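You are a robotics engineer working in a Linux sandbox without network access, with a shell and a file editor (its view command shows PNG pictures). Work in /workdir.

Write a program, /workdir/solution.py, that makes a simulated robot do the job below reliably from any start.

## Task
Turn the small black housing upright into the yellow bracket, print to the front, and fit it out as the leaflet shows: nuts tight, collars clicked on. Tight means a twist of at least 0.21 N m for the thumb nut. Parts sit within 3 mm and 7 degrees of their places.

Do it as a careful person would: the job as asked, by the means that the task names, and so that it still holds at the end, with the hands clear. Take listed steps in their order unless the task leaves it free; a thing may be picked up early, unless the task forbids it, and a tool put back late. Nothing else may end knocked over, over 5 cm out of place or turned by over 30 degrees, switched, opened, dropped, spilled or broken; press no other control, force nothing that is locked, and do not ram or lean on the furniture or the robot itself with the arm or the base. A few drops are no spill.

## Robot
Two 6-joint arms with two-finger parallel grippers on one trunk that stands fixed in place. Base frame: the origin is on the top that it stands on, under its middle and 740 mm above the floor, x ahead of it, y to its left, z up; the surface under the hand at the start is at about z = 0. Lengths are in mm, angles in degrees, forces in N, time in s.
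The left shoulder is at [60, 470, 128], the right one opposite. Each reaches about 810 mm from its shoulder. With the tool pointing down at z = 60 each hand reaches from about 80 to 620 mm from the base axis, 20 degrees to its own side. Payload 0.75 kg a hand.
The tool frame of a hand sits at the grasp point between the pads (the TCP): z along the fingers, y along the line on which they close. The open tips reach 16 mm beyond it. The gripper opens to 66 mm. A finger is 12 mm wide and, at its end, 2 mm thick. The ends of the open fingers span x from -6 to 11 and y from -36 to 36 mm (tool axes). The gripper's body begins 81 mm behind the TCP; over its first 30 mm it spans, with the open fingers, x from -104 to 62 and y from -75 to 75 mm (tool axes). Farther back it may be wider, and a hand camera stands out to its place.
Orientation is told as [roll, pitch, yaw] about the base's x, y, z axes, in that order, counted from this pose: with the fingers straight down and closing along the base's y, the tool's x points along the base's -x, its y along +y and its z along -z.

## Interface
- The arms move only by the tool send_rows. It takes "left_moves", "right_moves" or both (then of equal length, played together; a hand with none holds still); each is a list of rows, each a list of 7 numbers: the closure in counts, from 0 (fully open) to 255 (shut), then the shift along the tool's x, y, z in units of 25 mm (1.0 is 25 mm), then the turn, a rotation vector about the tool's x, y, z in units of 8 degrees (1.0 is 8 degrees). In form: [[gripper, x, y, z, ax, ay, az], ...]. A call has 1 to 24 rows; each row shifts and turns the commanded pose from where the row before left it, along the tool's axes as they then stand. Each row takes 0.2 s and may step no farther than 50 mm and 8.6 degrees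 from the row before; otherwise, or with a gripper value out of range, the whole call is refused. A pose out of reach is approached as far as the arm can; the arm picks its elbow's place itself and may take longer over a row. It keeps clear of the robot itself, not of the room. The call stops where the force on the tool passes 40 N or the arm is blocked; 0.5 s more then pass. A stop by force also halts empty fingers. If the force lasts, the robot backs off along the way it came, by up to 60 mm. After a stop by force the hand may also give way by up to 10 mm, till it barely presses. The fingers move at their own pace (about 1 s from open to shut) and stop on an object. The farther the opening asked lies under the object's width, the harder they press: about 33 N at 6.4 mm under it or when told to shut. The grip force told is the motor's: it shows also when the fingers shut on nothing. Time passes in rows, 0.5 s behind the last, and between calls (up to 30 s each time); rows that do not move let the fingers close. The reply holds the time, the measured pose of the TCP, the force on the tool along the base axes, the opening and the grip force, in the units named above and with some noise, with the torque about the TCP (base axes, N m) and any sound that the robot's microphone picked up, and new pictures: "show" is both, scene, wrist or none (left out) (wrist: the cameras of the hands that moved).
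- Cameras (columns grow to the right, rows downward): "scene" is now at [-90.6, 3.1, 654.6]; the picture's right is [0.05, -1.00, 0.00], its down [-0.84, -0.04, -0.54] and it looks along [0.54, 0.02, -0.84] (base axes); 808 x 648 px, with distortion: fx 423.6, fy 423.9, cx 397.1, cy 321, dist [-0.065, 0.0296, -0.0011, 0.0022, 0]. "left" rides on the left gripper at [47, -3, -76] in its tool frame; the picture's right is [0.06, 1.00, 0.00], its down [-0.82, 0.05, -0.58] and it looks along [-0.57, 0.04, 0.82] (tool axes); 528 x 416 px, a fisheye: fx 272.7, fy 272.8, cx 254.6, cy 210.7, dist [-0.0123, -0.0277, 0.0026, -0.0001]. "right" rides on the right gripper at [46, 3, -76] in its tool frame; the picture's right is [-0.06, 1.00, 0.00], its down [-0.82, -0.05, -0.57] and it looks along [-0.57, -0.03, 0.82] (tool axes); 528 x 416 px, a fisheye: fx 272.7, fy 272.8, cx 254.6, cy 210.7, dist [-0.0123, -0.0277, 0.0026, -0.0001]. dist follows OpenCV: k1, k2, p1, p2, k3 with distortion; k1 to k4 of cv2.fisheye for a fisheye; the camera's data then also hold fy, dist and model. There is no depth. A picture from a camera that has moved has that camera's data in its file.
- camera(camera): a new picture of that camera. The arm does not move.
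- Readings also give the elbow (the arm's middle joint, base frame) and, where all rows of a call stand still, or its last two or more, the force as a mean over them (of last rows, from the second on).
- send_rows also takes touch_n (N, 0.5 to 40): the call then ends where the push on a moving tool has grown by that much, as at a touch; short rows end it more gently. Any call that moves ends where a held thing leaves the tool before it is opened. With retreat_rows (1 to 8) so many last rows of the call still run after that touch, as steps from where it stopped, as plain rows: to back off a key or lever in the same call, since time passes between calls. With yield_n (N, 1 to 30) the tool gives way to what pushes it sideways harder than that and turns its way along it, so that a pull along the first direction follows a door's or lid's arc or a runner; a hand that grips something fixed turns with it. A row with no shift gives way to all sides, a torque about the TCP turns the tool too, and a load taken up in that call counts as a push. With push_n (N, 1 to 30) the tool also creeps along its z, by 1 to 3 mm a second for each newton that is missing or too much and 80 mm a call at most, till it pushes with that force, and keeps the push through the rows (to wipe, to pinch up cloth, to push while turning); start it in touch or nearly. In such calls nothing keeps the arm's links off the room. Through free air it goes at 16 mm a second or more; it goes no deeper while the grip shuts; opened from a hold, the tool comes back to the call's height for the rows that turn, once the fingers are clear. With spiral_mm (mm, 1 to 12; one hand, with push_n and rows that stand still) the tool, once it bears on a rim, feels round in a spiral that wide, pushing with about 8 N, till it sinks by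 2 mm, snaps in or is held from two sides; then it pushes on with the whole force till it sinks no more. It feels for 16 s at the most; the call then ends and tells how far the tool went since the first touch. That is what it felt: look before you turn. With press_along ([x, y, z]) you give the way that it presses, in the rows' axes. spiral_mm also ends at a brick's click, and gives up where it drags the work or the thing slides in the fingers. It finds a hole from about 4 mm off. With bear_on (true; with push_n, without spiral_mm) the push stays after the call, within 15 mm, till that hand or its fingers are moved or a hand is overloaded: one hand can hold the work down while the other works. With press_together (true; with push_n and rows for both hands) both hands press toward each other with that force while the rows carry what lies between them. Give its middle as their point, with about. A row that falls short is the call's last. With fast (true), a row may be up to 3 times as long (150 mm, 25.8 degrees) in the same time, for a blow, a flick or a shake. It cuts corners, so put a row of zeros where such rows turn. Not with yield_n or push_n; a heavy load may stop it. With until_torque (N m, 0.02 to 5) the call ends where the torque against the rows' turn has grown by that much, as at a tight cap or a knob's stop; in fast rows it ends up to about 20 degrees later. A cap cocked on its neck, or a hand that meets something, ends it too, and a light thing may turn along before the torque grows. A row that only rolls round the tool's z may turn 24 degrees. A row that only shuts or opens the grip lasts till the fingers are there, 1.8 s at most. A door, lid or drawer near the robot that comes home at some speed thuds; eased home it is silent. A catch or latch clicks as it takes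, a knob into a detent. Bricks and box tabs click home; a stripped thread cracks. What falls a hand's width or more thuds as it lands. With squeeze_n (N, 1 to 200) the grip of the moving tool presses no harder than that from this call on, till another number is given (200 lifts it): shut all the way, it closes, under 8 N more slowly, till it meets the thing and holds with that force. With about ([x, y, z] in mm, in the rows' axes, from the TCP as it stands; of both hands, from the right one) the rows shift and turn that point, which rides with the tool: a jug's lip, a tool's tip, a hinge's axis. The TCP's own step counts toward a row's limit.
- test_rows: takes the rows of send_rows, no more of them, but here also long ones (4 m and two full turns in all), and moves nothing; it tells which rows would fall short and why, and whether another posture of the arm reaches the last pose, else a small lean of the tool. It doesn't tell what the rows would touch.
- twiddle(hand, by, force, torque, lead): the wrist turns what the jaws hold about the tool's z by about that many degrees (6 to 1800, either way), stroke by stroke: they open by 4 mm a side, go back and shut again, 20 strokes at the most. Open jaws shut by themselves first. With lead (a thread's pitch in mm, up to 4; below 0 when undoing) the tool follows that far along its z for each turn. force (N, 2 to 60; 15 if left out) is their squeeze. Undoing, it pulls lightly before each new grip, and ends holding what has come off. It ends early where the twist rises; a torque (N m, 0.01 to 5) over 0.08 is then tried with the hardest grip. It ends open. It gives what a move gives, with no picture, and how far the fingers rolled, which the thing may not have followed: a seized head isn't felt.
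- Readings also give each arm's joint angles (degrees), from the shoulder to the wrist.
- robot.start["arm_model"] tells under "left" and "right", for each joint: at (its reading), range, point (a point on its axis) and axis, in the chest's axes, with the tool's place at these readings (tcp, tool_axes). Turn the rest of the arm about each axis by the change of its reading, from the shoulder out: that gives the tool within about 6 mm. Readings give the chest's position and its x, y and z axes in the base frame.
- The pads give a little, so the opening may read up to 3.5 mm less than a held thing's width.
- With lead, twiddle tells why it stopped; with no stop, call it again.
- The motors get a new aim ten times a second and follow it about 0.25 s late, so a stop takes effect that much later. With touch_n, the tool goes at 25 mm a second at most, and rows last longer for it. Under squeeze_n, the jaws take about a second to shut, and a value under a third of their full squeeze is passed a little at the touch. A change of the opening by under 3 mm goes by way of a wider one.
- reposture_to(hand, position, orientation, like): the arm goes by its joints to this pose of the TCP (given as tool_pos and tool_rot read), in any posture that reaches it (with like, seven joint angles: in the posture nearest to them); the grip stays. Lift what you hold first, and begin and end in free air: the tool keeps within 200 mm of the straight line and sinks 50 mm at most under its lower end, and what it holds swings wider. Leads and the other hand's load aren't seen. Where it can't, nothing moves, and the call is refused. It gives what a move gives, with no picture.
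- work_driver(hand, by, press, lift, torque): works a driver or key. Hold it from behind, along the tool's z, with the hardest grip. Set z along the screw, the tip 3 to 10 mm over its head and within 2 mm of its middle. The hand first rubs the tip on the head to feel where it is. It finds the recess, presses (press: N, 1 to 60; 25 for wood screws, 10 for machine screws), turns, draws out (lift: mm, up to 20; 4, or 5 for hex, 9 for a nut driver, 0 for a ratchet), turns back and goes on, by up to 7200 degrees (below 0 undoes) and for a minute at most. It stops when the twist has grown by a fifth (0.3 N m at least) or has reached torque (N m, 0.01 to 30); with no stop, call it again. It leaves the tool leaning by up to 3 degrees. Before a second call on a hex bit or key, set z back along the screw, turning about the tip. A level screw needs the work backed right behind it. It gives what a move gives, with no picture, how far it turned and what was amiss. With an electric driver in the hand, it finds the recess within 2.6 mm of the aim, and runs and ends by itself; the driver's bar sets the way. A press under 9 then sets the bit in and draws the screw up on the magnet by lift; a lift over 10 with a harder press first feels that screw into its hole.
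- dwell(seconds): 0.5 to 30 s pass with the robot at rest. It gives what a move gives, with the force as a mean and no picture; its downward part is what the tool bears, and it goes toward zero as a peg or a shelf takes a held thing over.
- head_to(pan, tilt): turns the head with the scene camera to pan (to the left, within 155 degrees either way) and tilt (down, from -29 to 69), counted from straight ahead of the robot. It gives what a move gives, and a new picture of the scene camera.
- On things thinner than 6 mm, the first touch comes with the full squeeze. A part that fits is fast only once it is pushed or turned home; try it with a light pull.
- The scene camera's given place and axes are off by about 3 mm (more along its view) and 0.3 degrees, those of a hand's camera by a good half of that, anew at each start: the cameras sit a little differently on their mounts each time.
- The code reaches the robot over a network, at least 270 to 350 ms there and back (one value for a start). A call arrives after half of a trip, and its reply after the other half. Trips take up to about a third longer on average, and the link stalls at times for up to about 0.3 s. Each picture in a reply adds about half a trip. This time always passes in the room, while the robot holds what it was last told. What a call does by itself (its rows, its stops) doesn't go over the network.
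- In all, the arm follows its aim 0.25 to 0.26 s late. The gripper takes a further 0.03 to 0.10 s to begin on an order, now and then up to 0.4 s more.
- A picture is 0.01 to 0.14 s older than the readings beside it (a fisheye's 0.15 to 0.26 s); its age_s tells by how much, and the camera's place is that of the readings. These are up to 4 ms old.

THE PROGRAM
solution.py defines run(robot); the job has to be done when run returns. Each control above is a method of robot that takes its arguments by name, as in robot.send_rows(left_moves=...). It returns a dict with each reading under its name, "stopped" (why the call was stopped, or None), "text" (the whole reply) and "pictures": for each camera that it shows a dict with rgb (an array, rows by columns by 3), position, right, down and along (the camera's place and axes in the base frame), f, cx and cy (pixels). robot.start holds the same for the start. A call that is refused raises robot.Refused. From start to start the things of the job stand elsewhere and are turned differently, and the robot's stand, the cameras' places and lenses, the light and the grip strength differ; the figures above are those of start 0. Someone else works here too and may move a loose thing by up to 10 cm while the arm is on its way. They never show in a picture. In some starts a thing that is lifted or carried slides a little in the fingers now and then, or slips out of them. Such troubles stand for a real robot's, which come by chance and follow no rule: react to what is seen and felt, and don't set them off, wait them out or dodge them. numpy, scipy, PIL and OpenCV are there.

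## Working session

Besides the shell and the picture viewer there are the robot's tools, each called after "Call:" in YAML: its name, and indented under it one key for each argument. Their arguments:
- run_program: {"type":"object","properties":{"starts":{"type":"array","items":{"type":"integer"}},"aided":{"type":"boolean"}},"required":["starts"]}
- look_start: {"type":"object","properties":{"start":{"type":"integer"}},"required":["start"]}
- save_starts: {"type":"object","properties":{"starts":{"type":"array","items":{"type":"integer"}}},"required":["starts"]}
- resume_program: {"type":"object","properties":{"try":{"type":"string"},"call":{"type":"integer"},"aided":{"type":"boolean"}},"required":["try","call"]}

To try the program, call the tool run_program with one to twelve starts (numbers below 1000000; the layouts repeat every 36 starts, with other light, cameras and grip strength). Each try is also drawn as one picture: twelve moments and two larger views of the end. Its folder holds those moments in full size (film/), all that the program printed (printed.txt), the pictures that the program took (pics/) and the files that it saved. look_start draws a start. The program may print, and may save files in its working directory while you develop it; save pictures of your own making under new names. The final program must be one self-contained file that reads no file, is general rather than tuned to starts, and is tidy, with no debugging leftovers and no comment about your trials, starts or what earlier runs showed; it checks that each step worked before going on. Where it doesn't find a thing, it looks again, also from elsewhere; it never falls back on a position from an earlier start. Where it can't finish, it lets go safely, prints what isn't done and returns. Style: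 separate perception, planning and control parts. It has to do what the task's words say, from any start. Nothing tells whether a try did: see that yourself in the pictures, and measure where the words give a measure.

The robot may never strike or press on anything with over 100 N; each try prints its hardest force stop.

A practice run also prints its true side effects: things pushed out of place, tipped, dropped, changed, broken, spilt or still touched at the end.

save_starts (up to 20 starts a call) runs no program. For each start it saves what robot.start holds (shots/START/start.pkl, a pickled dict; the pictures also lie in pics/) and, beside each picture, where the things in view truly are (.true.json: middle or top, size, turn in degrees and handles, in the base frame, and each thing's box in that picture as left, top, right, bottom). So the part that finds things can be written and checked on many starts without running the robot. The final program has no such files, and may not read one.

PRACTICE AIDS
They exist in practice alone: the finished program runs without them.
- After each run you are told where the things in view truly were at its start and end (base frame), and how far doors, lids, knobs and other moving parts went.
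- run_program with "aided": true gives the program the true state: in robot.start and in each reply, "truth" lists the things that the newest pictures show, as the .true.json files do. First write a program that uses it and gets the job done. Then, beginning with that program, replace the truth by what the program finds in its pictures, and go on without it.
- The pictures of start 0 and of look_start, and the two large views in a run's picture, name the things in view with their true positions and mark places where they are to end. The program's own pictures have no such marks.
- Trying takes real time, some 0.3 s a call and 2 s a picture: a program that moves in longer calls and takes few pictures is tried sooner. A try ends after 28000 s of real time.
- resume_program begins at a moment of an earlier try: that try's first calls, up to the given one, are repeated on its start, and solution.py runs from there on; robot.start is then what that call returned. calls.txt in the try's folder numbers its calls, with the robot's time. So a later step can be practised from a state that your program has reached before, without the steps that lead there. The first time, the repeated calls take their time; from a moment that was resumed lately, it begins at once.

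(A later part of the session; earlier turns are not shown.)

```bash
cd /workdir/dev; cat src/00_head.py src/10_shapes.py src/15_things.py src/20_vision.py
```

```text
"""Assemble the cable guide: housing, toe clamps, thumb nuts, spring, slider, spouts and collars.

Lengths are in mm, angles in degrees, poses are 4 x 4 matrices in the base frame.
The file has four parts: geometry, perception, planning and control.
"""
import copy
import itertools
from contextlib import suppress
from dataclasses import dataclass, field
from functools import partial

import cv2
import numpy as np
from scipy.spatial import ConvexHull
from scipy.spatial.transform import Rotation

# ======================================================================================
# Geometry: poses and the shapes of the things
# ======================================================================================

UP = np.array([0.0, 0.0, 1.0])


def unit(v):
    v = np.asarray(v, float)
    return v / (np.linalg.norm(v, axis=-1, keepdims=True) + 1e-12)


def turn(vector):
    """Rotation matrix of a rotation vector."""
    return cv2.Rodrigues(np.radians(np.asarray(vector, float)))[0]


def turn_vector(matrix):
    return Rotation.from_matrix(matrix).as_rotvec(degrees=True)


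def pose(position=(0, 0, 0), rotation=np.eye(3)):
    out = np.eye(4)
    out[:3, :3], out[:3, 3] = rotation, position
    return out


def inverse(frame):
    return pose(-frame[:3, :3].T @ frame[:3, 3], frame[:3, :3].T)


def carry(frame, points):
    """Points given in a frame, in the frame's parent."""
    return np.asarray(points, float) @ frame[:3, :3].T + frame[:3, 3]


def shifted(frame, by):
    return pose(frame[:3, 3] + by, frame[:3, :3])


def nudge(step, pivot):
    """Rigid motion of a shift step[:3] and a turn step[3:] about a pivot."""
    rotation = turn(step[3:])
    return pose(pivot + step[:3] - rotation @ pivot, rotation)


def difference(goal, start):
    """Shift and turn, along the base axes, that lead from one pose to another."""
    return np.r_[goal[:3, 3] - start[:3, 3], turn_vector(goal[:3, :3] @ start[:3, :3].T)]


def displaced(frame, step):
    return pose(frame[:3, 3] + step[:3], turn(step[3:]) @ frame[:3, :3])


def heading(vector):
    return float(np.degrees(np.arctan2(vector[1], vector[0])))


def angle_between(a, b):
    return float(np.degrees(np.arccos(np.clip(unit(a) @ unit(b), -1, 1))))


def wrapped(angle):
    return (angle + 180) % 360 - 180


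# Typical colours of the surfaces. Only their differences across an edge are used.
COLOURS = {
    'table': (175, 163, 138), 'shade': (80, 72, 56), 'hole': (12, 12, 12), 'finger': (26, 24, 22),
    'yellow': (190, 148, 18),
    'black': (48, 48, 50),
    'orange': (215, 70, 32), 'orange side': (140, 42, 18),
    'brass': (165, 138, 55), 'brass side': (120, 88, 25), 'thread': (55, 38, 12),
    'green': (50, 140, 65), 'green side': (28, 80, 34),
    'white': (235, 230, 222), 'white side': (165, 160, 148),
    'steel': (150, 150, 152), 'steel side': (105, 103, 98),
    'grey': (125, 127, 133), 'grey side': (66, 66, 66),
}
SURFACE = {name: index for index, name in enumerate(COLOURS)}


class Solid:
    """Convex body between two matching outlines; the faces that look along `face` have the colour `top`."""

    def __init__(self, lower, upper, top, side=None, face=UP):
        lower, upper = np.asarray(lower, float), np.asarray(upper, float)
        self.corners = np.vstack([lower, upper])
        planes = np.unique(np.round(ConvexHull(self.corners).equations, 6), axis=0)
        self.normals, self.offsets = planes[:, :3], planes[:, 3]
        side = side or (top + ' side' if top + ' side' in SURFACE else top)
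        self.surfaces = np.where(self.normals @ face > 0.6, SURFACE[top], SURFACE[side])
        self.edges = [(a, b) for ring in (lower, upper) for a, b in zip(ring, np.roll(ring, 1, 0))]
        self.edges += list(zip(lower, upper))
        self.centre = (self.corners.min(0) + self.corners.max(0)) / 2
        self.radius = np.linalg.norm(self.corners - self.centre, axis=1).max()

    def cast(self, origin, rays):
        """Indices of the rays that hit, with the distance and the surface met."""
        to_centre = self.centre - origin
        near = np.flatnonzero((rays @ to_centre) ** 2 > to_centre @ to_centre - self.radius ** 2)
        slope = rays[near] @ self.normals.T
        reach = -(self.normals @ origin + self.offsets) / np.where(np.abs(slope) < 1e-9, 1e-9, slope)
        entry = np.where(slope < -1e-9, reach, -np.inf)
        depth = entry.max(1)
        hit = (depth > 0) & (depth < np.where(slope >= -1e-9, reach, np.inf).min(1))
        return near[hit], depth[hit], self.surfaces[entry[hit].argmax(1)]

    def distance(self, points):
        """A lower bound of the distance to points, negative inside."""
        return (points @ self.normals.T + self.offsets).max(1)


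class Tube(Solid):
    """Upright cylinder with a bore through it."""

    def __init__(self, radius, bore, low, high, colour):
        outer, inner = ([np.array([(x, y, z) for x, y in arc(0, 0, r)]) for z in (low, high)]
                        for r in (radius, bore / np.cos(np.pi / 32)))
        super().__init__(*outer, colour)
        self.bore, self.ends, self.wall = bore, (low, high), SURFACE[colour + ' side']
        self.surfaces[self.normals[:, 2] < -0.6] = SURFACE[colour]
        self.edges += [(a, b) for ring in inner for a, b in zip(ring, np.roll(ring, 1, 0))]

    def cast(self, origin, rays):
        index, depth, surface = super().cast(origin, rays)
        entry, across = origin + depth[:, None] * rays[index], rays[index, :2]
        a, b, c = (across ** 2).sum(1) + 1e-12, (entry[:, :2] * across).sum(1), (entry[:, :2] ** 2).sum(1) - self.bore ** 2
        run = (c < 0) * (np.sqrt(np.abs(b * b - a * c)) - b) / a
        height = entry[:, 2] + run * rays[index, 2]
        hit = (c >= 0) | (self.ends[0] < height) & (height < self.ends[1])
        return index[hit], (depth + run)[hit], np.where(c < 0, self.wall, surface)[hit]


class Shape:
    """Union of solids, with sample points along their edges; the true edges may lie `rough` off these."""

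    def __init__(self, solids, spacing, rough=0.0):
        self.solids, self.rough = solids, rough
        points, tangents = [], []
        for a, b in (edge for solid in solids for edge in solid.edges):
            length = np.linalg.norm(b - a)
            if length > 0.3:
                count = max(1, round(length / spacing))
                points.append(a + np.outer((np.arange(count) + 0.5) / count, b - a))
                tangents.append(np.tile((b - a) / length, (count, 1)))
        self.points, self.tangents = np.vstack(points), np.vstack(tangents)

    def around(self, middle, radius):
        """The same shape with only the sample points near a place."""
        part, near = copy.copy(self), np.linalg.norm(self.points - middle, axis=1) < radius
        part.points, part.tangents = self.points[near], self.tangents[near]
        return part


def prism(outline, low, high, top, side=None):
    return Solid([(x, y, low) for x, y in outline], [(x, y, high) for x, y in outline], top, side)


def rectangle(x0, x1, y0, y1):
    return [(x0, y0), (x1, y0), (x1, y1), (x0, y1)]


def arc(x, y, radius, start=0, end=360, count=32):
    angles = np.radians(np.linspace(start, end, count, endpoint=end - start < 360))
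    return list(zip(x + radius * np.cos(angles), y + radius * np.sin(angles)))


def rounded(x0, x1, y0, y1, radius):
    corners = rectangle(x0 + radius, x1 - radius, y0 + radius, y1 - radius)
    return [point for n, (x, y) in enumerate(corners) for point in arc(x, y, radius, 180 + 90 * n, 270 + 90 * n, 3)]


def cylinder(radius, low, high, top, side=None, y=0.0, x=0.0):
    return prism(arc(x, y, radius, count=32 if radius > 6 else 16), low, high, top, side)


def spot(radius, height, colour, y=0.0, x=0.0):
    """A round mark on a top face, such as the mouth of a hole."""
    return cylinder(radius, height - 0.1, height + radius * 0.002 + 0.02 / radius, colour, colour, y, x)


def slab(outline, front, back, top, side=None):
    """Prism along x with an outline in y and z; the face to the front has the colour `top`."""
    return Solid([(front, y, z) for y, z in outline], [(back, y, z) for y, z in outline], top, side, (-1, 0, 0))


# The bracket's frame: origin under its middle, FRONT toward -x. The housing's frame: origin in the
# middle of its underside, print toward -x, tall tower toward +y.
POCKET_FLOOR = 12.0
WALL_TOP = 52.0
PEDESTAL_TOP = 60.6
STUD_Y, STUD_TOP = 105.1, 89.6
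TALL_MOUTH = np.array([0.0, 30.0, 174.0])
SHORT_MOUTH = np.array([0.0, -30.0, 118.8])
CLAMP_HOLE = 18.0
FINGER_TIP = 16.0
TIP = np.array([3.0, 0.0, FINGER_TIP])  # the middle between the finger tips, in the tool frame
FULL_OPENING = 66.0
CAMERA = np.array([47.0, 0.0, -76.0])  # roughly, in the tool frame
SIGHT = np.array([-0.38, 0.0, 0.92])   # a line of sight from there that passes well clear of the fingers


def bracket_shape():
    solids = [prism(rectangle(-50, 50, -135, 135), 2.5, 12.2, 'yellow')]
    for s in (-1, 1):
        solids += [prism(rectangle(-15.6, 15.6, s * 66, s * 122.1), 12.2, PEDESTAL_TOP, 'yellow'),
                   prism(rectangle(-24.4, 24.4, s * 52, s * 64.6), 12.2, WALL_TOP, 'yellow'),
                   prism(rectangle(s * 20.4, s * 24.4, -52, 52), 12.2, WALL_TOP - 0.1, 'yellow'),
                   cylinder(3.65, PEDESTAL_TOP, STUD_TOP, 'steel', 'steel', y=s * STUD_Y)]
        for t in (-1, 1):
            solids += [spot(4.5, 12.2, 'steel', s * 120, t * 36.4),
                       prism(rectangle(t * 12, t * 15.7, s * 67.4, s * 78.2), PEDESTAL_TOP, 65, 'yellow')]
    return Shape(solids, 4)


def housing_shape():
    wide, thick = 49.5, 18.7
    belly = arc(wide - 5.5, 5.5, 5.5, 270, 360, 4) + rectangle(-wide, wide, 0, 84.3)[2:] + arc(35 - wide, 35, 35, 180, 270, 9)
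    solids = [slab(belly, -thick, thick, 'black'),
              slab(rectangle(-63.5, 63.5, 39.8, 47.3), -8.5, 8.5, 'black'),
              slab(rectangle(-40.1, 38.9, 46, 78.8), -thick - 0.02, 0.1 - thick, 'orange', 'orange')]
    for _, y, z in (TALL_MOUTH, SHORT_MOUTH):
        solids += [prism(rounded(-18.4, 18.4, y - 19.7, y + 19.7, 2.5), 84.3, z - 14.7, 'black'),
                   cylinder(15.25, z - 14.7, z, 'black', y=y), spot(12.25, z, 'hole', y)]
    for s, z in ((1, 63), (1, 91), (1, 142), (-1, 63), (-1, 91)):
        solids.append(slab(rectangle(s * (wide - 1), s * (wide + 1.8), z - 6, z + 6), -7.3, 7.3, 'orange', 'orange'))
    return Shape(solids, 3)


def foot_plates(shoulders):
    return Shape([prism(arc(x, y, 109.7, 22.5, 382.5, 8), 0, 10.4, 'black') for x, y, _ in shoulders], 6)


def robot_shape(shoulders):
    """The post of the scene camera and the feet of the arms."""
    solids = [cylinder(50, 0, 45, 'grey'), cylinder(42, 45, 85, 'grey'),
              Solid([(x, y, 85) for x, y in arc(-4, 0, 25, count=12)], [(x, y, 600) for x, y in arc(-131, 0, 25, count=12)], 'grey')]
    for x, y, _ in shoulders:
        solids += [cylinder(72, 10, 80, 'black', y=y, x=x), cylinder(58, 80, 160, 'black', y=y, x=x),
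                   prism(rectangle(x - 240, x - 50, y - 52, y + 52), 0, 80, 'black')]
    return Shape(solids + foot_plates(shoulders).solids, 50)


def wall_shape(x):
    return Shape([prism(rectangle(x, x + 300, -900, 900), 0, 600, 'grey')], 300)


def finger_shape(opening):
    """Both fingers in the tool frame."""
    solids = []
    for s in (-1, 1):
        def at(x, y, z):
            return x, s * (opening / 2 + y), z
        solids += [Solid([at(8.3, 0.5, FINGER_TIP), at(-1.7, 0.5, FINGER_TIP), at(-1.7, 2.2, FINGER_TIP), at(8.3, 2.2, FINGER_TIP)],
                         [at(20.3, 5, -45), at(-25, 7.3, -45), at(-25, 29.5, -45), at(20.3, 29.5, -45)], 'finger'),
                   prism(rectangle(-25, 25, s * (opening / 2 + 7.5), s * (opening / 2 + 45)), -75, -45, 'finger')]
    return Shape(solids, 3)


def ring_shape(radius, height, bore, colour, inside):
    return Shape([cylinder(radius, 0, height, colour), spot(bore, height, inside)], 3)


STANDING, LYING, HEAD_DOWN = (0, 0, 0), (0, 90, 0), (0, 180, 0)


@dataclass(frozen=True, eq=False)
class Kind:
    """A sort of thing. Its frame has the origin in the middle of its underside."""
    name: str
    colour: str
    shape: Shape
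    height: float
    radius: float              # of a circle round it, seen from above
    width: float = 0.0         # between the fingers
    grip: tuple = (0, 0, 0)    # the point that the finger tips go to
    round: bool = True
    rests: tuple = (STANDING,)  # the ways it may rest on the table, as turns from the way it is fitted
    depth_doubt: float = 1.2   # how well its size in a hand's picture tells its distance
    lying_grip: tuple = None   # the point by which it is moved as it lies, if not its middle
    face: Shape = None         # the part of it that shows its colour, if not all of it does

    @property
    def middle(self):
        return self.height / 2 * UP

    def resting(self, rest, place=(0, 0)):
        """Its pose on the table, with its middle over a place."""
        rotation = turn(rest)
        lowest = 0.0 if rest == STANDING else min((solid.corners @ rotation[2]).min() for solid in self.shape.solids)
        return pose([*(place[:2] - (rotation @ self.middle)[:2]), -lowest], rotation)


# The leaflet stands like a tent. Its frame: origin under the middle of its lower front edge, print toward -x.
LEAFLET = Kind('leaflet', 'paper', Shape([Solid([(x, y, 0) for x, y in rectangle(0, 193, -210, 210)],
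                                                [(x, y, 265) for x, y in rectangle(132, 138, -210, 210)], 'white')], 10), 0, 230, round=False)
BRACKET = Kind('bracket', 'yellow', bracket_shape(), STUD_TOP, 144, round=False)
HOUSING = Kind('housing', 'black', housing_shape(), 174, 64, 41.5, (0, 30, 128), round=False,
               rests=(STANDING, LYING, (0, -90, 0), (-96.9, 0, 0), (103.8, 0, 0)), lying_grip=(0, -30, 98))
CLAMP = Kind('toe clamp', 'grey', Shape([prism(rectangle(-34, 34, -11, 11), 0, 12, 'steel', 'shade'),
                                         spot(5.4, 12, 'hole', x=CLAMP_HOLE)], 2), 12, 36, 22, (16, 0, 4), round=False,
             face=Shape([prism(rectangle(-34, 34, -11, 11), 9, 12, 'steel')], 10))
NUT = Kind('thumb nut', 'yellow', Shape([cylinder(8, 0, 6, 'brass'), cylinder(14.6, 6, 16, 'brass'), spot(4.6, 16, 'thread')], 3, rough=0.4),
           16, 15, 30, (0, 0, 4), rests=(STANDING, LYING, HEAD_DOWN), depth_doubt=3.0)
SPRING = Kind('spring', 'green', ring_shape(10.2, 45, 6.5, 'green', 'green side'), 45, 11, 21, (0, 0, 32), rests=(STANDING, LYING))
SLIDER = Kind('slider', 'grey', ring_shape(11, 14, 6, 'white', 'white side'), 14, 11, 22, (0, 0, 7.5), rests=(STANDING, LYING))
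SPOUT = Kind('hose spout', 'grey', Shape([cylinder(11, 0, 14, 'grey'), cylinder(15.5, 14, 17, 'grey'), cylinder(10.2, 17, 50, 'grey'),
                                          spot(7, 50, 'hole')], 3, rough=0.2), 50, 16, 20, (0, 0, 30), rests=(STANDING, (0, 99.1, 0)))
COLLAR = Kind('collar', 'orange', Shape([Tube(20, 16, 0, 17, 'orange'), Tube(20, 11.55, 17, 20.5, 'orange')], 3), 20.5, 20, 40, (0, 0, 8),
              rests=(STANDING, LYING, HEAD_DOWN))
PARTS = (HOUSING, CLAMP, NUT, SPRING, SLIDER, SPOUT, COLLAR)


@dataclass(eq=False)
class Thing:
    kind: Kind
    pose: np.ndarray

    @property
    def body(self):
        return self.kind.shape, self.pose

    @property
    def middle(self):
        return carry(self.pose, self.kind.middle)

    @property
    def top(self):
        return max(carry(self.pose, solid.corners)[:, 2].max() for solid in self.kind.shape.solids)

    @property
    def spins_freely(self):
        """Whether it looks the same however it is turned on the table."""
        return self.kind.round and abs(self.pose[2, 2]) > 0.9

    def resembles(self, other):
        """Whether another is of the same kind and at about the same place."""
        return self.kind is other.kind and np.linalg.norm(self.middle - other.middle) < 15

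    def turned(self, angle):
        return Thing(self.kind, nudge(np.r_[0, 0, 0, angle * UP], self.middle) @ self.pose)


# ======================================================================================
# Perception
# ======================================================================================

def tone(rgb):
    """Brightness, redness and yellowness."""
    r, g, b = np.moveaxis(np.asarray(rgb, np.float32), -1, 0)
    total = (r + g + b + 30) / 3
    return np.stack([total / 300, (r - g) / total, (0.3 * r + 0.7 * g - b) / total], -1)


PAINT = np.array(list(COLOURS.values()), float)
SHINY = [SURFACE['steel'], SURFACE['steel side'], SURFACE['brass']]


class Picture:
    """A camera picture with its lens and its pose."""

    def __init__(self, data):
        self.rgb = np.asarray(data['rgb'])
        left, _, right = np.linalg.svd(np.column_stack([data['right'], data['down'], data['along']]))
        self.pose = pose(data['position'], left @ right)
        self.focal = np.array([data['f'], data.get('fy', data['f'])])
        self.middle = np.array([data['cx'], data['cy']])
        self.k = np.r_[data.get('dist', ()), np.zeros(5)]
        self.fisheye = data.get('model') == 'fisheye'
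        self.smooth = cv2.GaussianBlur(self.rgb.astype(np.float32), (0, 0), 0.6)
        self.tone = tone(self.smooth)

    def project(self, points):
        local = carry(inverse(self.pose), points)
        k = self.k
        if self.fisheye:
            off_axis = np.hypot(local[..., 0], local[..., 1]) + 1e-9
            angle = np.minimum(np.arctan2(off_axis, local[..., 2]), 1.5)
            return local[..., :2] * (angle * self._bulge(angle) / off_axis)[..., None] * self.focal + self.middle
        return self._distort(local[..., :2] / np.maximum(local[..., 2:], 1.0)) * self.focal + self.middle

    def _bulge(self, angle):
        return np.polyval([*self.k[3::-1], 1.0], angle ** 2)

    def _distort(self, flat):
        k1, k2, p1, p2, k3 = self.k[:5]
        x, y = flat[..., 0], flat[..., 1]
        r2 = x * x + y * y
        gain = 1 + r2 * (k1 + r2 * (k2 + r2 * k3))
        return np.stack([x * gain + 2 * p1 * x * y + p2 * (r2 + 2 * x * x),
                         y * gain + p1 * (r2 + 2 * y * y) + 2 * p2 * x * y], -1)

    def rays(self, pixels):
        seen = (np.asarray(pixels, float) - self.middle) / self.focal
        if self.fisheye:
            radius = np.linalg.norm(seen, axis=-1, keepdims=True) + 1e-9
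            angle = radius
            for _ in range(12):
                angle = np.minimum(radius / self._bulge(angle), 1.5)
            local = np.concatenate([seen / radius * np.sin(angle), np.cos(angle)], -1)
        else:
            flat = seen
            for _ in range(8):
                flat = flat + seen - self._distort(flat)
            local = unit(np.concatenate([flat, np.ones_like(flat[..., :1])], -1))
        return local @ self.pose[:3, :3].T

    def on_plane(self, pixels, height):
        rays, eye = self.rays(pixels), self.pose[:3, 3]
        return eye + rays * ((height - eye[2]) / rays[..., 2:])

    def shows(self, pixels, margin=4):
        height, width = self.rgb.shape[:2]
        inside = np.all((pixels > margin) & (pixels < np.array([width, height]) - 1 - margin), -1)
        if self.fisheye:
            inside &= np.linalg.norm((pixels - self.middle) / self.focal, axis=-1) < 0.92
        return inside

    @staticmethod
    def sample(image, pixels):
        grid = np.asarray(pixels, np.float32)
        return cv2.remap(image, grid[..., 0], grid[..., 1], cv2.INTER_LINEAR, borderMode=cv2.BORDER_REPLICATE)


def surfaces_met(eye, rays, bodies):
    """The surface that each ray meets first, and the index of its body (-1 for the table)."""
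    depth = np.full(len(rays), np.inf)
    surface = np.full(len(rays), SURFACE['table'])
    owner = np.full(len(rays), -1)
    for number, (shape, frame) in enumerate(bodies):
        origin, local = carry(inverse(frame), eye), rays @ frame[:3, :3]
        for solid in shape.solids:
            index, distance, met = solid.cast(origin, local)
            nearer = distance < depth[index]
            index = index[nearer]
            depth[index], surface[index], owner[index] = distance[nearer], met[nearer], number
    return surface, owner


@dataclass
class Outline:
    """Edge points that should be visible, with their picture normals and the change of tone across them."""
    points: np.ndarray
    normals: np.ndarray
    change: np.ndarray  # direction in which the tone changes across the edge
    gauge: np.ndarray   # weights of red, green and blue that measure this change, 1 when in full
    shiny: np.ndarray   # whether one side is metal, which may be the brighter or the darker
    body: np.ndarray


def visible_outline(picture, bodies, others, clear=3.0):
    """The edges of `bodies` that part two different surfaces, as far as no other body hides them."""
    points = np.vstack([carry(frame, shape.points) for shape, frame in bodies])
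    tangents = np.vstack([shape.tangents @ frame[:3, :3].T for shape, frame in bodies])
    body = np.concatenate([np.full(len(shape.points), n) for n, (shape, _) in enumerate(bodies)])
    pixels = picture.project(points)
    along = picture.project(points + 0.5 * tangents) - pixels
    normals = unit(along) @ np.array([[0.0, 1.0], [-1.0, 0.0]])
    eye, everything = picture.pose[:3, 3], list(bodies) + list(others)

    def probe(index, offsets):
        spots = pixels[index] + np.multiply.outer(offsets, normals[index])
        surface, owner = surfaces_met(eye, picture.rays(spots.reshape(-1, 2)), everything)
        return surface.reshape(len(offsets), -1), owner.reshape(len(offsets), -1)

    keep = np.flatnonzero(picture.shows(pixels) & (np.linalg.norm(along, axis=1) > 0.05))
    close, owner = probe(keep, [-0.03, 0.03])
    parts = (close[0] != close[1]) & np.any(owner == body[keep], 0)
    keep, close = keep[parts], close[:, parts]
    wide, _ = probe(keep, [-1.2, 1.2, -clear, clear])
    plain = np.all(wide[:2] == close, 0)
    plain &= np.all(wide != SURFACE['finger'], 0) | np.any(close == SURFACE['finger'], 0) & (clear == 0)
    keep, close = keep[plain], close[:, plain]
    change = tone(PAINT[close[1]]) - tone(PAINT[close[0]])
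    shiny = np.isin(close, SHINY).any(0) & (np.abs(change[:, 0]) < 0.2)
    change[shiny, 0] = 0.12
    middle = PAINT[close].mean(0)
    gauge = np.einsum('nkc,nc->nk', tone(middle[:, None] + np.eye(3)) - tone(middle)[:, None], unit(change))
    gauge /= np.linalg.norm(change, axis=1, keepdims=True) + 0.1
    return Outline(points[keep], normals[keep], unit(change), gauge, shiny, body[keep])


def edge_strength(picture, outline, spots, span, pick=slice(None)):
    """How much the picture changes at `spots` (point, trial, 2) in the way that each edge should; 1 is in full."""
    def across(image, distance):
        step = distance * outline.normals[pick, None, :]
        return picture.sample(image, spots + step) - picture.sample(image, spots - step)

    shiny = outline.shiny[pick]
    amount = np.einsum('ntc,nc->nt', across(picture.smooth, span), outline.gauge[pick])
    seen = across(picture.tone, max(span, 1.6))
    darker = np.minimum(across(picture.tone[..., 0], span), 0) * shiny[:, None]
    amount -= 1800 * darker * outline.gauge[pick].mean(1, keepdims=True).clip(0)
    seen[shiny, :, 0] = np.abs(seen[shiny, :, 0])
    agreement = np.einsum('ntc,nc->nt', unit(seen), outline.change[pick])
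    return np.maximum(amount, 0) * np.clip(2.5 * agreement - 0.75, 0, 1)


def best_shift(picture, outline, reach):
    """The shift of the whole outline, in pixels, that lays it best on the picture's edges."""
    pick = np.linspace(0, len(outline.points) - 1, min(len(outline.points), 160)).astype(int)
    steps = np.arange(-reach, reach + 0.1, 2.0 if reach > 12 else 1.0)
    shifts = np.stack(np.meshgrid(steps, steps), -1).reshape(-1, 2)
    strength = edge_strength(picture, outline, picture.project(outline.points[pick])[:, None, :] + shifts, 2.5, pick)
    score = (strength / (strength + 0.3)).mean(0)
    return shifts[np.argmax(score * (1 - 0.15 * (shifts ** 2).sum(1) / reach ** 2))]


def nearest_edges(picture, pixels, outline, reach):
    """For each outline point, the offset of its edge along the normal and that edge's weight."""
    offsets = np.arange(-reach - 0.5, reach + 0.6, 0.5)
    spots = pixels[:, None, :] + offsets[:, None] * outline.normals[:, None, :]
    strength = edge_strength(picture, outline, spots, 0.9)
    before, here, after = strength[:, :-2], strength[:, 1:-1], strength[:, 2:]
    quality = ((here >= before) & (here > after)) * here ** 2 / (here ** 2 + 0.1 ** 2)
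    best = np.argmax(quality * np.abs(here) ** 0.4 * np.exp(-0.4 * (offsets[1:-1] / reach) ** 2), 1)
    row = np.arange(len(best))
    before, here, after = before[row, best], here[row, best], after[row, best]
    fine = 0.25 * (after - before) / np.maximum(2 * here - before - after, 1e-6)
    return offsets[1:-1][best] + np.clip(fine, -0.25, 0.25), quality[row, best]


@dataclass
class Fit:
    motion: np.ndarray       # takes the bodies from where they were thought to be to where they are seen
    score: float             # share of the expected edges that the picture shows
    count: int               # number of expected edge points
    information: np.ndarray  # what the edges tell of the shift and turn about the pivot
    evidence: np.ndarray     # the information times the shift and turn that the edges alone would give
    step: np.ndarray         # the motion as a shift and a turn about the pivot


def fit_edges(picture, bodies, others, pivot, spread, search=0, reaches=(6, 4, 2.5, 2), clear=3.0, depth_doubt=0.0, start=np.zeros(6)):
    """Moves the bodies, as one, onto their edges in the picture.

    `spread` is the prior uncertainty (deviations or a covariance) of the shift and turn about `pivot`,
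    `search` how many pixels off the bodies may be at first, and `depth_doubt` how well at best their
    apparent size tells their distance.
    """
    pivot = np.asarray(pivot, float)
    sight = np.r_[depth_doubt * unit(pivot - picture.pose[:3, 3]), 0, 0, 0]
    spread = np.asarray(spread, float)
    prior = np.linalg.inv(spread if spread.ndim == 2 else np.diag(spread ** 2))
    step, information, score, count = start, np.zeros((6, 6)), 0.0, 0
    rough = max(shape.rough for shape, _ in bodies)

    def pixels_and_slopes(points):
        here = picture.project(carry(nudge(step, pivot), points))
        return here, np.stack([(picture.project(carry(nudge(step + 0.01 * axis, pivot), points)) - here) / 0.01
                               for axis in np.eye(6)], -1)

    for reach in ([None] if search else []) + list(reaches):
        motion = nudge(step, pivot)
        outline = visible_outline(picture, [(shape, motion @ frame) for shape, frame in bodies], others, clear)
        count = len(outline.points)
        if count < 10:
            return Fit(motion, 0.0, count, np.zeros((6, 6)), np.zeros(6), step)
        points = carry(inverse(motion), outline.points)
        pixels, slopes = pixels_and_slopes(points)
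        if reach is None:
            slopes = slopes.reshape(-1, 6)
            wanted = np.tile(best_shift(picture, outline, search), count)
            step = step + np.linalg.solve(slopes.T @ slopes / count + prior, slopes.T @ wanted / count)
            continue
        offsets, quality = nearest_edges(picture, pixels, outline, reach)
        slopes = np.einsum('nc,ncp->np', outline.normals, slopes)
        change = np.zeros(6)
        for width in np.geomspace(reach, max(0.6, reach / 5), 6):
            weights = quality / (1 + ((offsets - slopes @ change) / width) ** 2) ** 2
            weights *= min(1.0, 100 / count) / max(0.5, width) ** 2
            information = slopes.T @ (weights[:, None] * slopes)
            change = np.linalg.solve(information + prior, slopes.T @ (weights * offsets) - prior @ step)
        step = step + change
        near = np.abs(offsets - slopes @ change) < 1.2 + rough * np.linalg.norm(slopes[:, :3], axis=1)
        score = float(np.mean(np.minimum(1, 2 * quality) * near))
    soften = np.linalg.inv(np.eye(6) + information @ np.outer(sight, sight))
    information, evidence = soften @ information, soften @ (information + prior) @ step
    step = np.linalg.solve(information + prior, evidence)
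    return Fit(nudge(step, pivot), score, count, information, evidence, step)
```

```bash
cd /workdir/dev; cat src/25_locate.py src/27_survey.py
```

```text
def fit_resting(picture, thing, others, search):
    """Fits a thing that rests on the table; its height is left a little free, for the camera's is not sure."""
    spread = [1 + search / 4, 1 + search / 4, 1.5, 0.3, 0.3, 0.01 if thing.spins_freely else 3.0]
    return fit_edges(picture, [thing.body], others, thing.middle, spread, search, depth_doubt=1.5 * thing.kind.depth_doubt)


def fit_held(picture, kind, in_hand, others):
    """The pose in the hand of a thing that may have slid down or turned about the fingers' line, and its score."""
    axes = np.kron(np.eye(2), picture.tool[:3, :3])
    snug, turned = (axes @ np.diag(spread) ** 2 @ axes.T for spread in ([0.8, 0.3, 0.7, 0.5, 1.5, 0.5], [2, 0.4, 3, 0.7, 6, 0.7]))
    slid = snug + np.diag([0, 0, 2.5, 0, 0, 0]) ** 2
    trials = [(0.0, 0, 0, snug)] + [(0.03 + 0.004 * slide, slide, 0, slid) for slide in (3, 7, 11, 15)]
    trials += [(0.1 + 0.004 * slide + 0.002 * abs(angle), slide, angle, turned)
               for slide in (0, 8) for angle in (0, 10, -10, 20, -20, 32, -32, 45, -45)]
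    best = (-np.inf, in_hand, 0.0)
    for oddness, slide, angle, doubt in trials:
        if best[0] > (0.6 if doubt is turned else 0.82):
            break
        start = shifted(picture.tool @ nudge(np.r_[0, 0, 0, 0, angle, 0], TIP / 2) @ in_hand, -slide * UP)
        fit = fit_edges(picture, [(kind.shape, start)], others, carry(picture.tool, TIP / 2), doubt,
                        search=12 if doubt is turned else 5, depth_doubt=kind.depth_doubt)
        strain = np.sqrt(fit.step @ np.linalg.solve(doubt, fit.step))
        best = max(best, (fit.score - oddness - 0.04 * max(0, strain - 1), inverse(picture.tool) @ fit.motion @ start, fit.score),
                   key=lambda trial: trial[0])
    return best[1:]


def fit_fingers(picture, opening, doubt):
    """Fits the open fingers in a picture whose pose is given in the tool frame."""
    fingers, best = [(finger_shape(opening), pose())], None
    starts = itertools.product((0, -3, 3), repeat=3) if doubt[1, 1] > 1 else [(0, 0, 0)]
    for start in sorted(starts, key=np.linalg.norm):
        fit = fit_edges(picture, fingers, [], TIP, doubt, clear=0, start=np.r_[start, 0, 0, 0])
        best = fit if best is None or fit.score > best.score else best
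        if best.score > 0.75:
            break
    return best


def correct_scene_camera(picture, shoulders):
    """Corrects the scene camera's pose by the arms' foot plates in its picture."""
    fit = fit_edges(picture, [(foot_plates(shoulders), pose())], [(robot_shape(shoulders), pose([0, 0, -0.1]))], picture.pose[:3, 3],
                    [3, 3, 5, 0.3, 0.3, 0.3], search=8)
    if fit.score > 0.5:
        picture.pose = inverse(fit.motion) @ picture.pose


def fit_seat(picture, base, seat, others):
    """Fits the part of a thing around a point at which another is to go in or on."""
    return fit_edges(picture, [(base.kind.shape.around(seat, 38), base.pose)], others, carry(base.pose, seat),
                     [1.5, 1.5, 0.3, 0.1, 0.1, 0.01 if base.spins_freely else 0.7], search=6, reaches=(3, 2.5, 2))


def ramp(values, low, high):
    return np.clip((values - low) / (high - low), 0, 1)


class TopView:
    """A picture laid onto the table's plane, in which each thing shows as its shadow from the camera.

    Colours are judged against the table's own, which takes out the light and the shade.
    """
    CELL = 1.5
    CORNER, SIZE = np.array([-150.0, -600.0]), np.array([650, 800])

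    def __init__(self, picture, fixed, disproved=()):
        self.picture, self.eye, self.disproved = picture, picture.pose[:3, 3], disproved
        places = self.CORNER + self.CELL * np.moveaxis(np.indices(self.SIZE), 0, -1)
        pixels = picture.project(np.dstack([places, np.zeros(self.SIZE)]))
        self.free = np.float32(picture.shows(pixels) & (np.linalg.norm(places - self.eye[:2], axis=-1) < 3 * self.eye[2]))
        for body in fixed:
            self.cover(body)
        rgb = picture.sample(picture.smooth, pixels)
        bare = (self.free > 0) & (np.abs(places - [280, 0]) < [240, 440]).all(-1)
        self.table = np.median(rgb[bare] if bare.any() else rgb.reshape(-1, 3), 0)
        self.colours = self.classify(rgb)
        self.colours['paper'] = cv2.morphologyEx(self.colours['white'], cv2.MORPH_CLOSE, np.ones((41, 41)))

    def classify(self, rgb):
        """For each colour, how surely the samples have it."""
        r, g, b = np.moveaxis(np.log((rgb + 8) / (self.table + 8)), -1, 0)
        light, red, blue = (r + g + b) / 3, r - g, b - (r + g) / 2
        orange, green = ramp(red + 0.15 * blue, 0.15, 0.3), ramp(-red, 0.25, 0.45)
        grey = ramp(blue, 0.05, 0.12) * (1 - green)
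        return {'orange': orange, 'green': green, 'yellow': ramp(-blue, 0.25, 0.45) * (1 - orange), 'grey': grey,
                'white': grey * ramp(light, -0.05, 0.1), 'black': np.maximum(ramp(-light, 0.6, 0.85) * (1 - green), orange)}

    def far_edge(self):
        """The x at which the table ends."""
        bare = self.free * (np.max(list(self.colours.values()), 0) < 0.5)
        rows = np.flatnonzero(bare.sum(1) > 0.12 * self.free.sum(1) - 5)
        return self.CORNER[0] + self.CELL * max(np.split(rows, np.flatnonzero(np.diff(rows) > 8) + 1), key=len)[-1]

    def shadow(self, body):
        """The outlines of a body's solids, as far as they are below the camera, in cells."""
        (shape, frame), ceiling = body, 0.92 * self.eye[2]
        for solid in shape.solids:
            corners = carry(frame, solid.corners)
            below, above = corners[corners[:, 2] < ceiling], corners[corners[:, 2] >= ceiling, None]
            cuts = below + (above - below) * (ceiling - below[:, 2:]) / (above - below)[..., 2:]
            corners = np.vstack([below, *cuts]) - self.eye
            if len(corners):
                yield ((self.eye[:2] - corners[:, :2] * self.eye[2] / corners[:, 2:] - self.CORNER) / self.CELL)[:, ::-1]

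    @staticmethod
    def paint(image, outlines, value, margin=0):
        for outline in outlines:
            hull = cv2.convexHull(np.int32(outline * 16))
            cv2.fillConvexPoly(image, hull, value, cv2.LINE_8, 4)
            if margin:
                cv2.polylines(image, [hull], True, value, 2 * margin, cv2.LINE_8, 4)

    def cover(self, body, margin=3):
        """Leaves what a body hides out of the search."""
        self.paint(self.free, self.shadow(body), 0, margin)

    def shows(self, points):
        cells = np.clip((points[:, :2] - self.CORNER) / self.CELL, 0, self.SIZE - 1).astype(int)
        return self.free[cells[:, 0], cells[:, 1]] > 0

    def visible_share(self, thing):
        inside = np.zeros_like(self.free)
        self.paint(inside, self.shadow(thing.body), 1)
        return (inside * self.free).sum() / max(inside.sum(), 1)

    @staticmethod
    def _window(image, corner, size):
        return cv2.warpAffine(image, np.float32([[1, 0, -corner[0]], [0, 1, -corner[1]]]), tuple(size), flags=cv2.INTER_NEAREST)

    def match(self, thing, reach):
        """Shifts a thing by up to `reach` onto a patch of its colour. Returns how well the two agree, and the thing."""
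        if not (outlines := list(self.shadow((thing.kind.face or thing.kind.shape, thing.pose)))):
            return 0.0, thing
        corners = np.clip(np.vstack(outlines), -40, self.SIZE[::-1] + 40)
        rim, reach = int(np.clip(0.15 * np.ptp(corners, axis=0).min(), 4, 10)), int(reach / self.CELL)
        low = np.floor(corners.min(0)).astype(int) - rim
        size = np.ceil(corners.max(0)).astype(int) + rim - low
        inside = np.zeros(size[::-1], np.float32)
        self.paint(inside, [outline - low for outline in outlines], 1)
        around = cv2.dilate(inside, np.ones((2 * rim + 1,) * 2)) - inside
        free = self._window(self.free, low - reach, size + 2 * reach)
        colour = self._window(self.colours[thing.kind.colour], low - reach, size + 2 * reach) * free
        common = cv2.matchTemplate(colour, inside, cv2.TM_CCORR)
        union = cv2.matchTemplate(0.25 + 0.75 * free, inside, cv2.TM_CCORR) + cv2.matchTemplate(colour + 0.12 * (1 - free), around, cv2.TM_CCORR)
        score = common / (union + 1)
        best = np.unravel_index(np.argmax(score), score.shape)
        shift = (np.array(best) - reach) * self.CELL * max(0.2, 1 - thing.middle[2] / self.eye[2])
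        return float(score[best]), Thing(thing.kind, shifted(thing.pose, [*shift, 0]))

    def settle(self, thing, reach, turns=(0,)):
        """The place and turn near a thing's that match best, found first roughly and then finely."""
        for angles in (turns, (0, -3, 3, -6, 6), (0, -1.5, 1.5)):
            score, thing = max((self.match(thing.turned(angle), reach) for angle in ((0,) if thing.spins_freely else angles)),
                               key=lambda trial: trial[0])
            reach = 6 + thing.kind.radius / 8
        if thing.kind is CLAMP:
            thing = min(thing, thing.turned(180), key=self._light_at_hole)
        return score, thing

    def _light_at_hole(self, clamp):
        points = carry(clamp.pose, [(x, y, CLAMP.height) for x, y in arc(CLAMP_HOLE, 0, 2.5, count=8)])
        return self.picture.sample(self.picture.smooth, self.picture.project(points)[None]).mean()

    def patches(self, colour, radius):
        """Middle and half the extent of each patch of a colour that suits a thing's radius, the largest first."""
        mask = cv2.morphologyEx(np.uint8(self.colours[colour] * self.free > 0.5), cv2.MORPH_OPEN, np.ones((3, 3)))
        _, _, stats, middles = cv2.connectedComponentsWithStats(mask)
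        extents, areas = self.CELL * stats[:, 2:4].max(1) / 2, self.CELL ** 2 * stats[:, 4]
        whole = (stats[:, :2] > 0).all(1) & (stats[:, :2] + stats[:, 2:4] < self.SIZE[::-1]).all(1) | (colour == 'paper')
        return [(tuple(self.CORNER + self.CELL * middles[n, ::-1]), extents[n]) for n in 1 + np.argsort(-areas[1:])
                if whole[n] and areas[n] > 0.7 * radius ** 2 and extents[n] < 50 + 3 * radius]

    def explain(self, kinds, place, extent):
        """The thing that best explains a patch, and its score. A part is more likely standing, as it was laid out."""
        options = []
        for kind in kinds:
            for rest in (rest for rest in kind.rests if rest != HEAD_DOWN):
                height = Thing(kind, kind.resting(rest)).middle[2]
                under = place + (self.eye[:2] - place) * height / max(self.eye[2], 2 * height)
                turns = range(-45, 46, 15) if kind in (BRACKET, LEAFLET) else range(0, 360, 15)
                score, thing = self.settle(Thing(kind, kind.resting(rest, under)), 8 + 0.6 * extent, turns)
                score -= (0.15 if kind.height < 25 else 0.05) * (kind.round and rest != STANDING)
                options.append((score - 0.25 * sum(thing.resembles(other) for other in self.disproved), thing))
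        return max(options, key=lambda option: option[0])

    def find(self, wanted, known=()):
        """At most the things that `wanted` lists by their kinds, which have one colour. Known things are tried first."""
        wanted, found, trials = list(wanted), [], {}

        def accept(options, least):
            for score, thing in sorted(options, key=lambda option: -option[0]):
                if score > least and thing.kind in wanted:
                    wanted.remove(thing.kind)
                    found.append(thing)
                    self.cover(thing.body, margin=2)

        accept([self.settle(thing, 10) for thing in known], 0.65)
        while wanted and (fresh := [patch for patch in self.patches(wanted[0].colour, min(kind.radius for kind in wanted))
                                    if patch[0] not in trials]):
            score, thing = trials[fresh[0][0]] = self.explain(set(wanted), *fresh[0])
            log('   patch', np.array(fresh[0][0]), thing.kind.name, round(score, 2))
            if score > 0.6:
                self.cover(thing.body, margin=2)
            if score > 0.8 and len(wanted) == 1:
                break
        accept(trials.values(), 0.55)
        return found


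def find_bracket(view):
    for bracket in view.find([BRACKET]):
        fit = fit_edges(view.picture, [bracket.body], [], bracket.pose[:3, 3], [10, 10, 0.01, 0.01, 0.01, 3], reaches=(4, 3, 2, 1.5))
        return Thing(BRACKET, fit.motion @ bracket.pose)
    return None


def silhouettes(picture, thing, others, rests):
    """The poses near a thing's, resting as it does or in the other ways, that suit a patch of its colour about equally well."""
    kind, view = thing.kind, TopView(picture, others)
    trials = [view.settle(thing, 40, range(-45, 46, 15))]
    trials += [view.settle(Thing(kind, kind.resting(rest, trials[0][1].middle)), 20, range(0, 360, 15)) for rest in rests]
    log('   silhouettes', [round(score, 2) for score, _ in trials])
    return [guess for score, guess in trials if score > max(0.5, max(trial[0] for trial in trials) - 0.15)]


def by_edges(picture, guesses, others, search, least):
    """The guess at a resting thing whose edges a picture shows best, fitted to them; None if no score is over `least`."""
    fits = [(fit_resting(picture, guess, others, search), guess) for guess in guesses]
    log('   edges', [(round(fit.score, 2), fit.count, fit.step) for fit, _ in fits])
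    fit, guess = max(fits, key=lambda pair: pair[0].score, default=(None, None))
    return Thing(guess.kind, fit.motion @ guess.pose) if fit and fit.score > least else None


def locate(picture, thing, others, any_rest):
    """Where a hand's picture shows a thing that was thought to rest near a pose, or None.

    Its colour tells roughly where it is, its edges tell exactly, and also which way up if that is in doubt.
    Where the light tints it like the table, the edges have to do alone.
    """
    rests = thing.kind.rests
    if thing.kind is HOUSING:
        return by_edges(picture, [thing], others, 18, 0.4)
    return (by_edges(picture, silhouettes(picture, thing, others, rests * any_rest), others, 5, 0.25)
            or by_edges(picture, [thing], others, 24, 0.42)
            or by_edges(picture, silhouettes(picture, thing, others, rests), others, 5, 0.42))


def shows_in_bore(picture, kind, mouth):
    """Whether the spring or the slider is seen down in a tower."""
    def colours(radii):
        points = [mouth + [x, y, 0] for radius in radii for x, y in arc(0, 0, radius)]
        return picture.sample(picture.smooth, picture.project(points)[None])[0] + 8

    inside, rim = colours((3, 5, 7, 9)), np.median(colours((13, 14)), 0)
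    if kind is SPRING:
        return np.percentile(inside[:, 1] / inside[:, 0], 75) > 1.25 * rim[1] / rim[0]
    return np.percentile(inside.sum(1), 85) > 1.4 * rim.sum()


def find_in_place(picture, thing, others):
    """A fitted part as a picture shows it, or None if it is not where it belongs."""
    fit = fit_edges(picture, [thing.body], others, thing.middle, [1.5, 1.5, 1, 0.7, 0.7, 0.01 if thing.spins_freely else 1.5],
                    search=5, depth_doubt=thing.kind.depth_doubt)
    log('   in place', round(fit.score, 2), fit.count, fit.step)
    seated = fit.score > 0.35 and np.linalg.norm(fit.step[:3]) < 4.5 and np.linalg.norm(fit.step[3:]) < 6
    return Thing(thing.kind, shifted(thing.pose, fit.step[:3] * [1, 1, 0])) if seated else None
```

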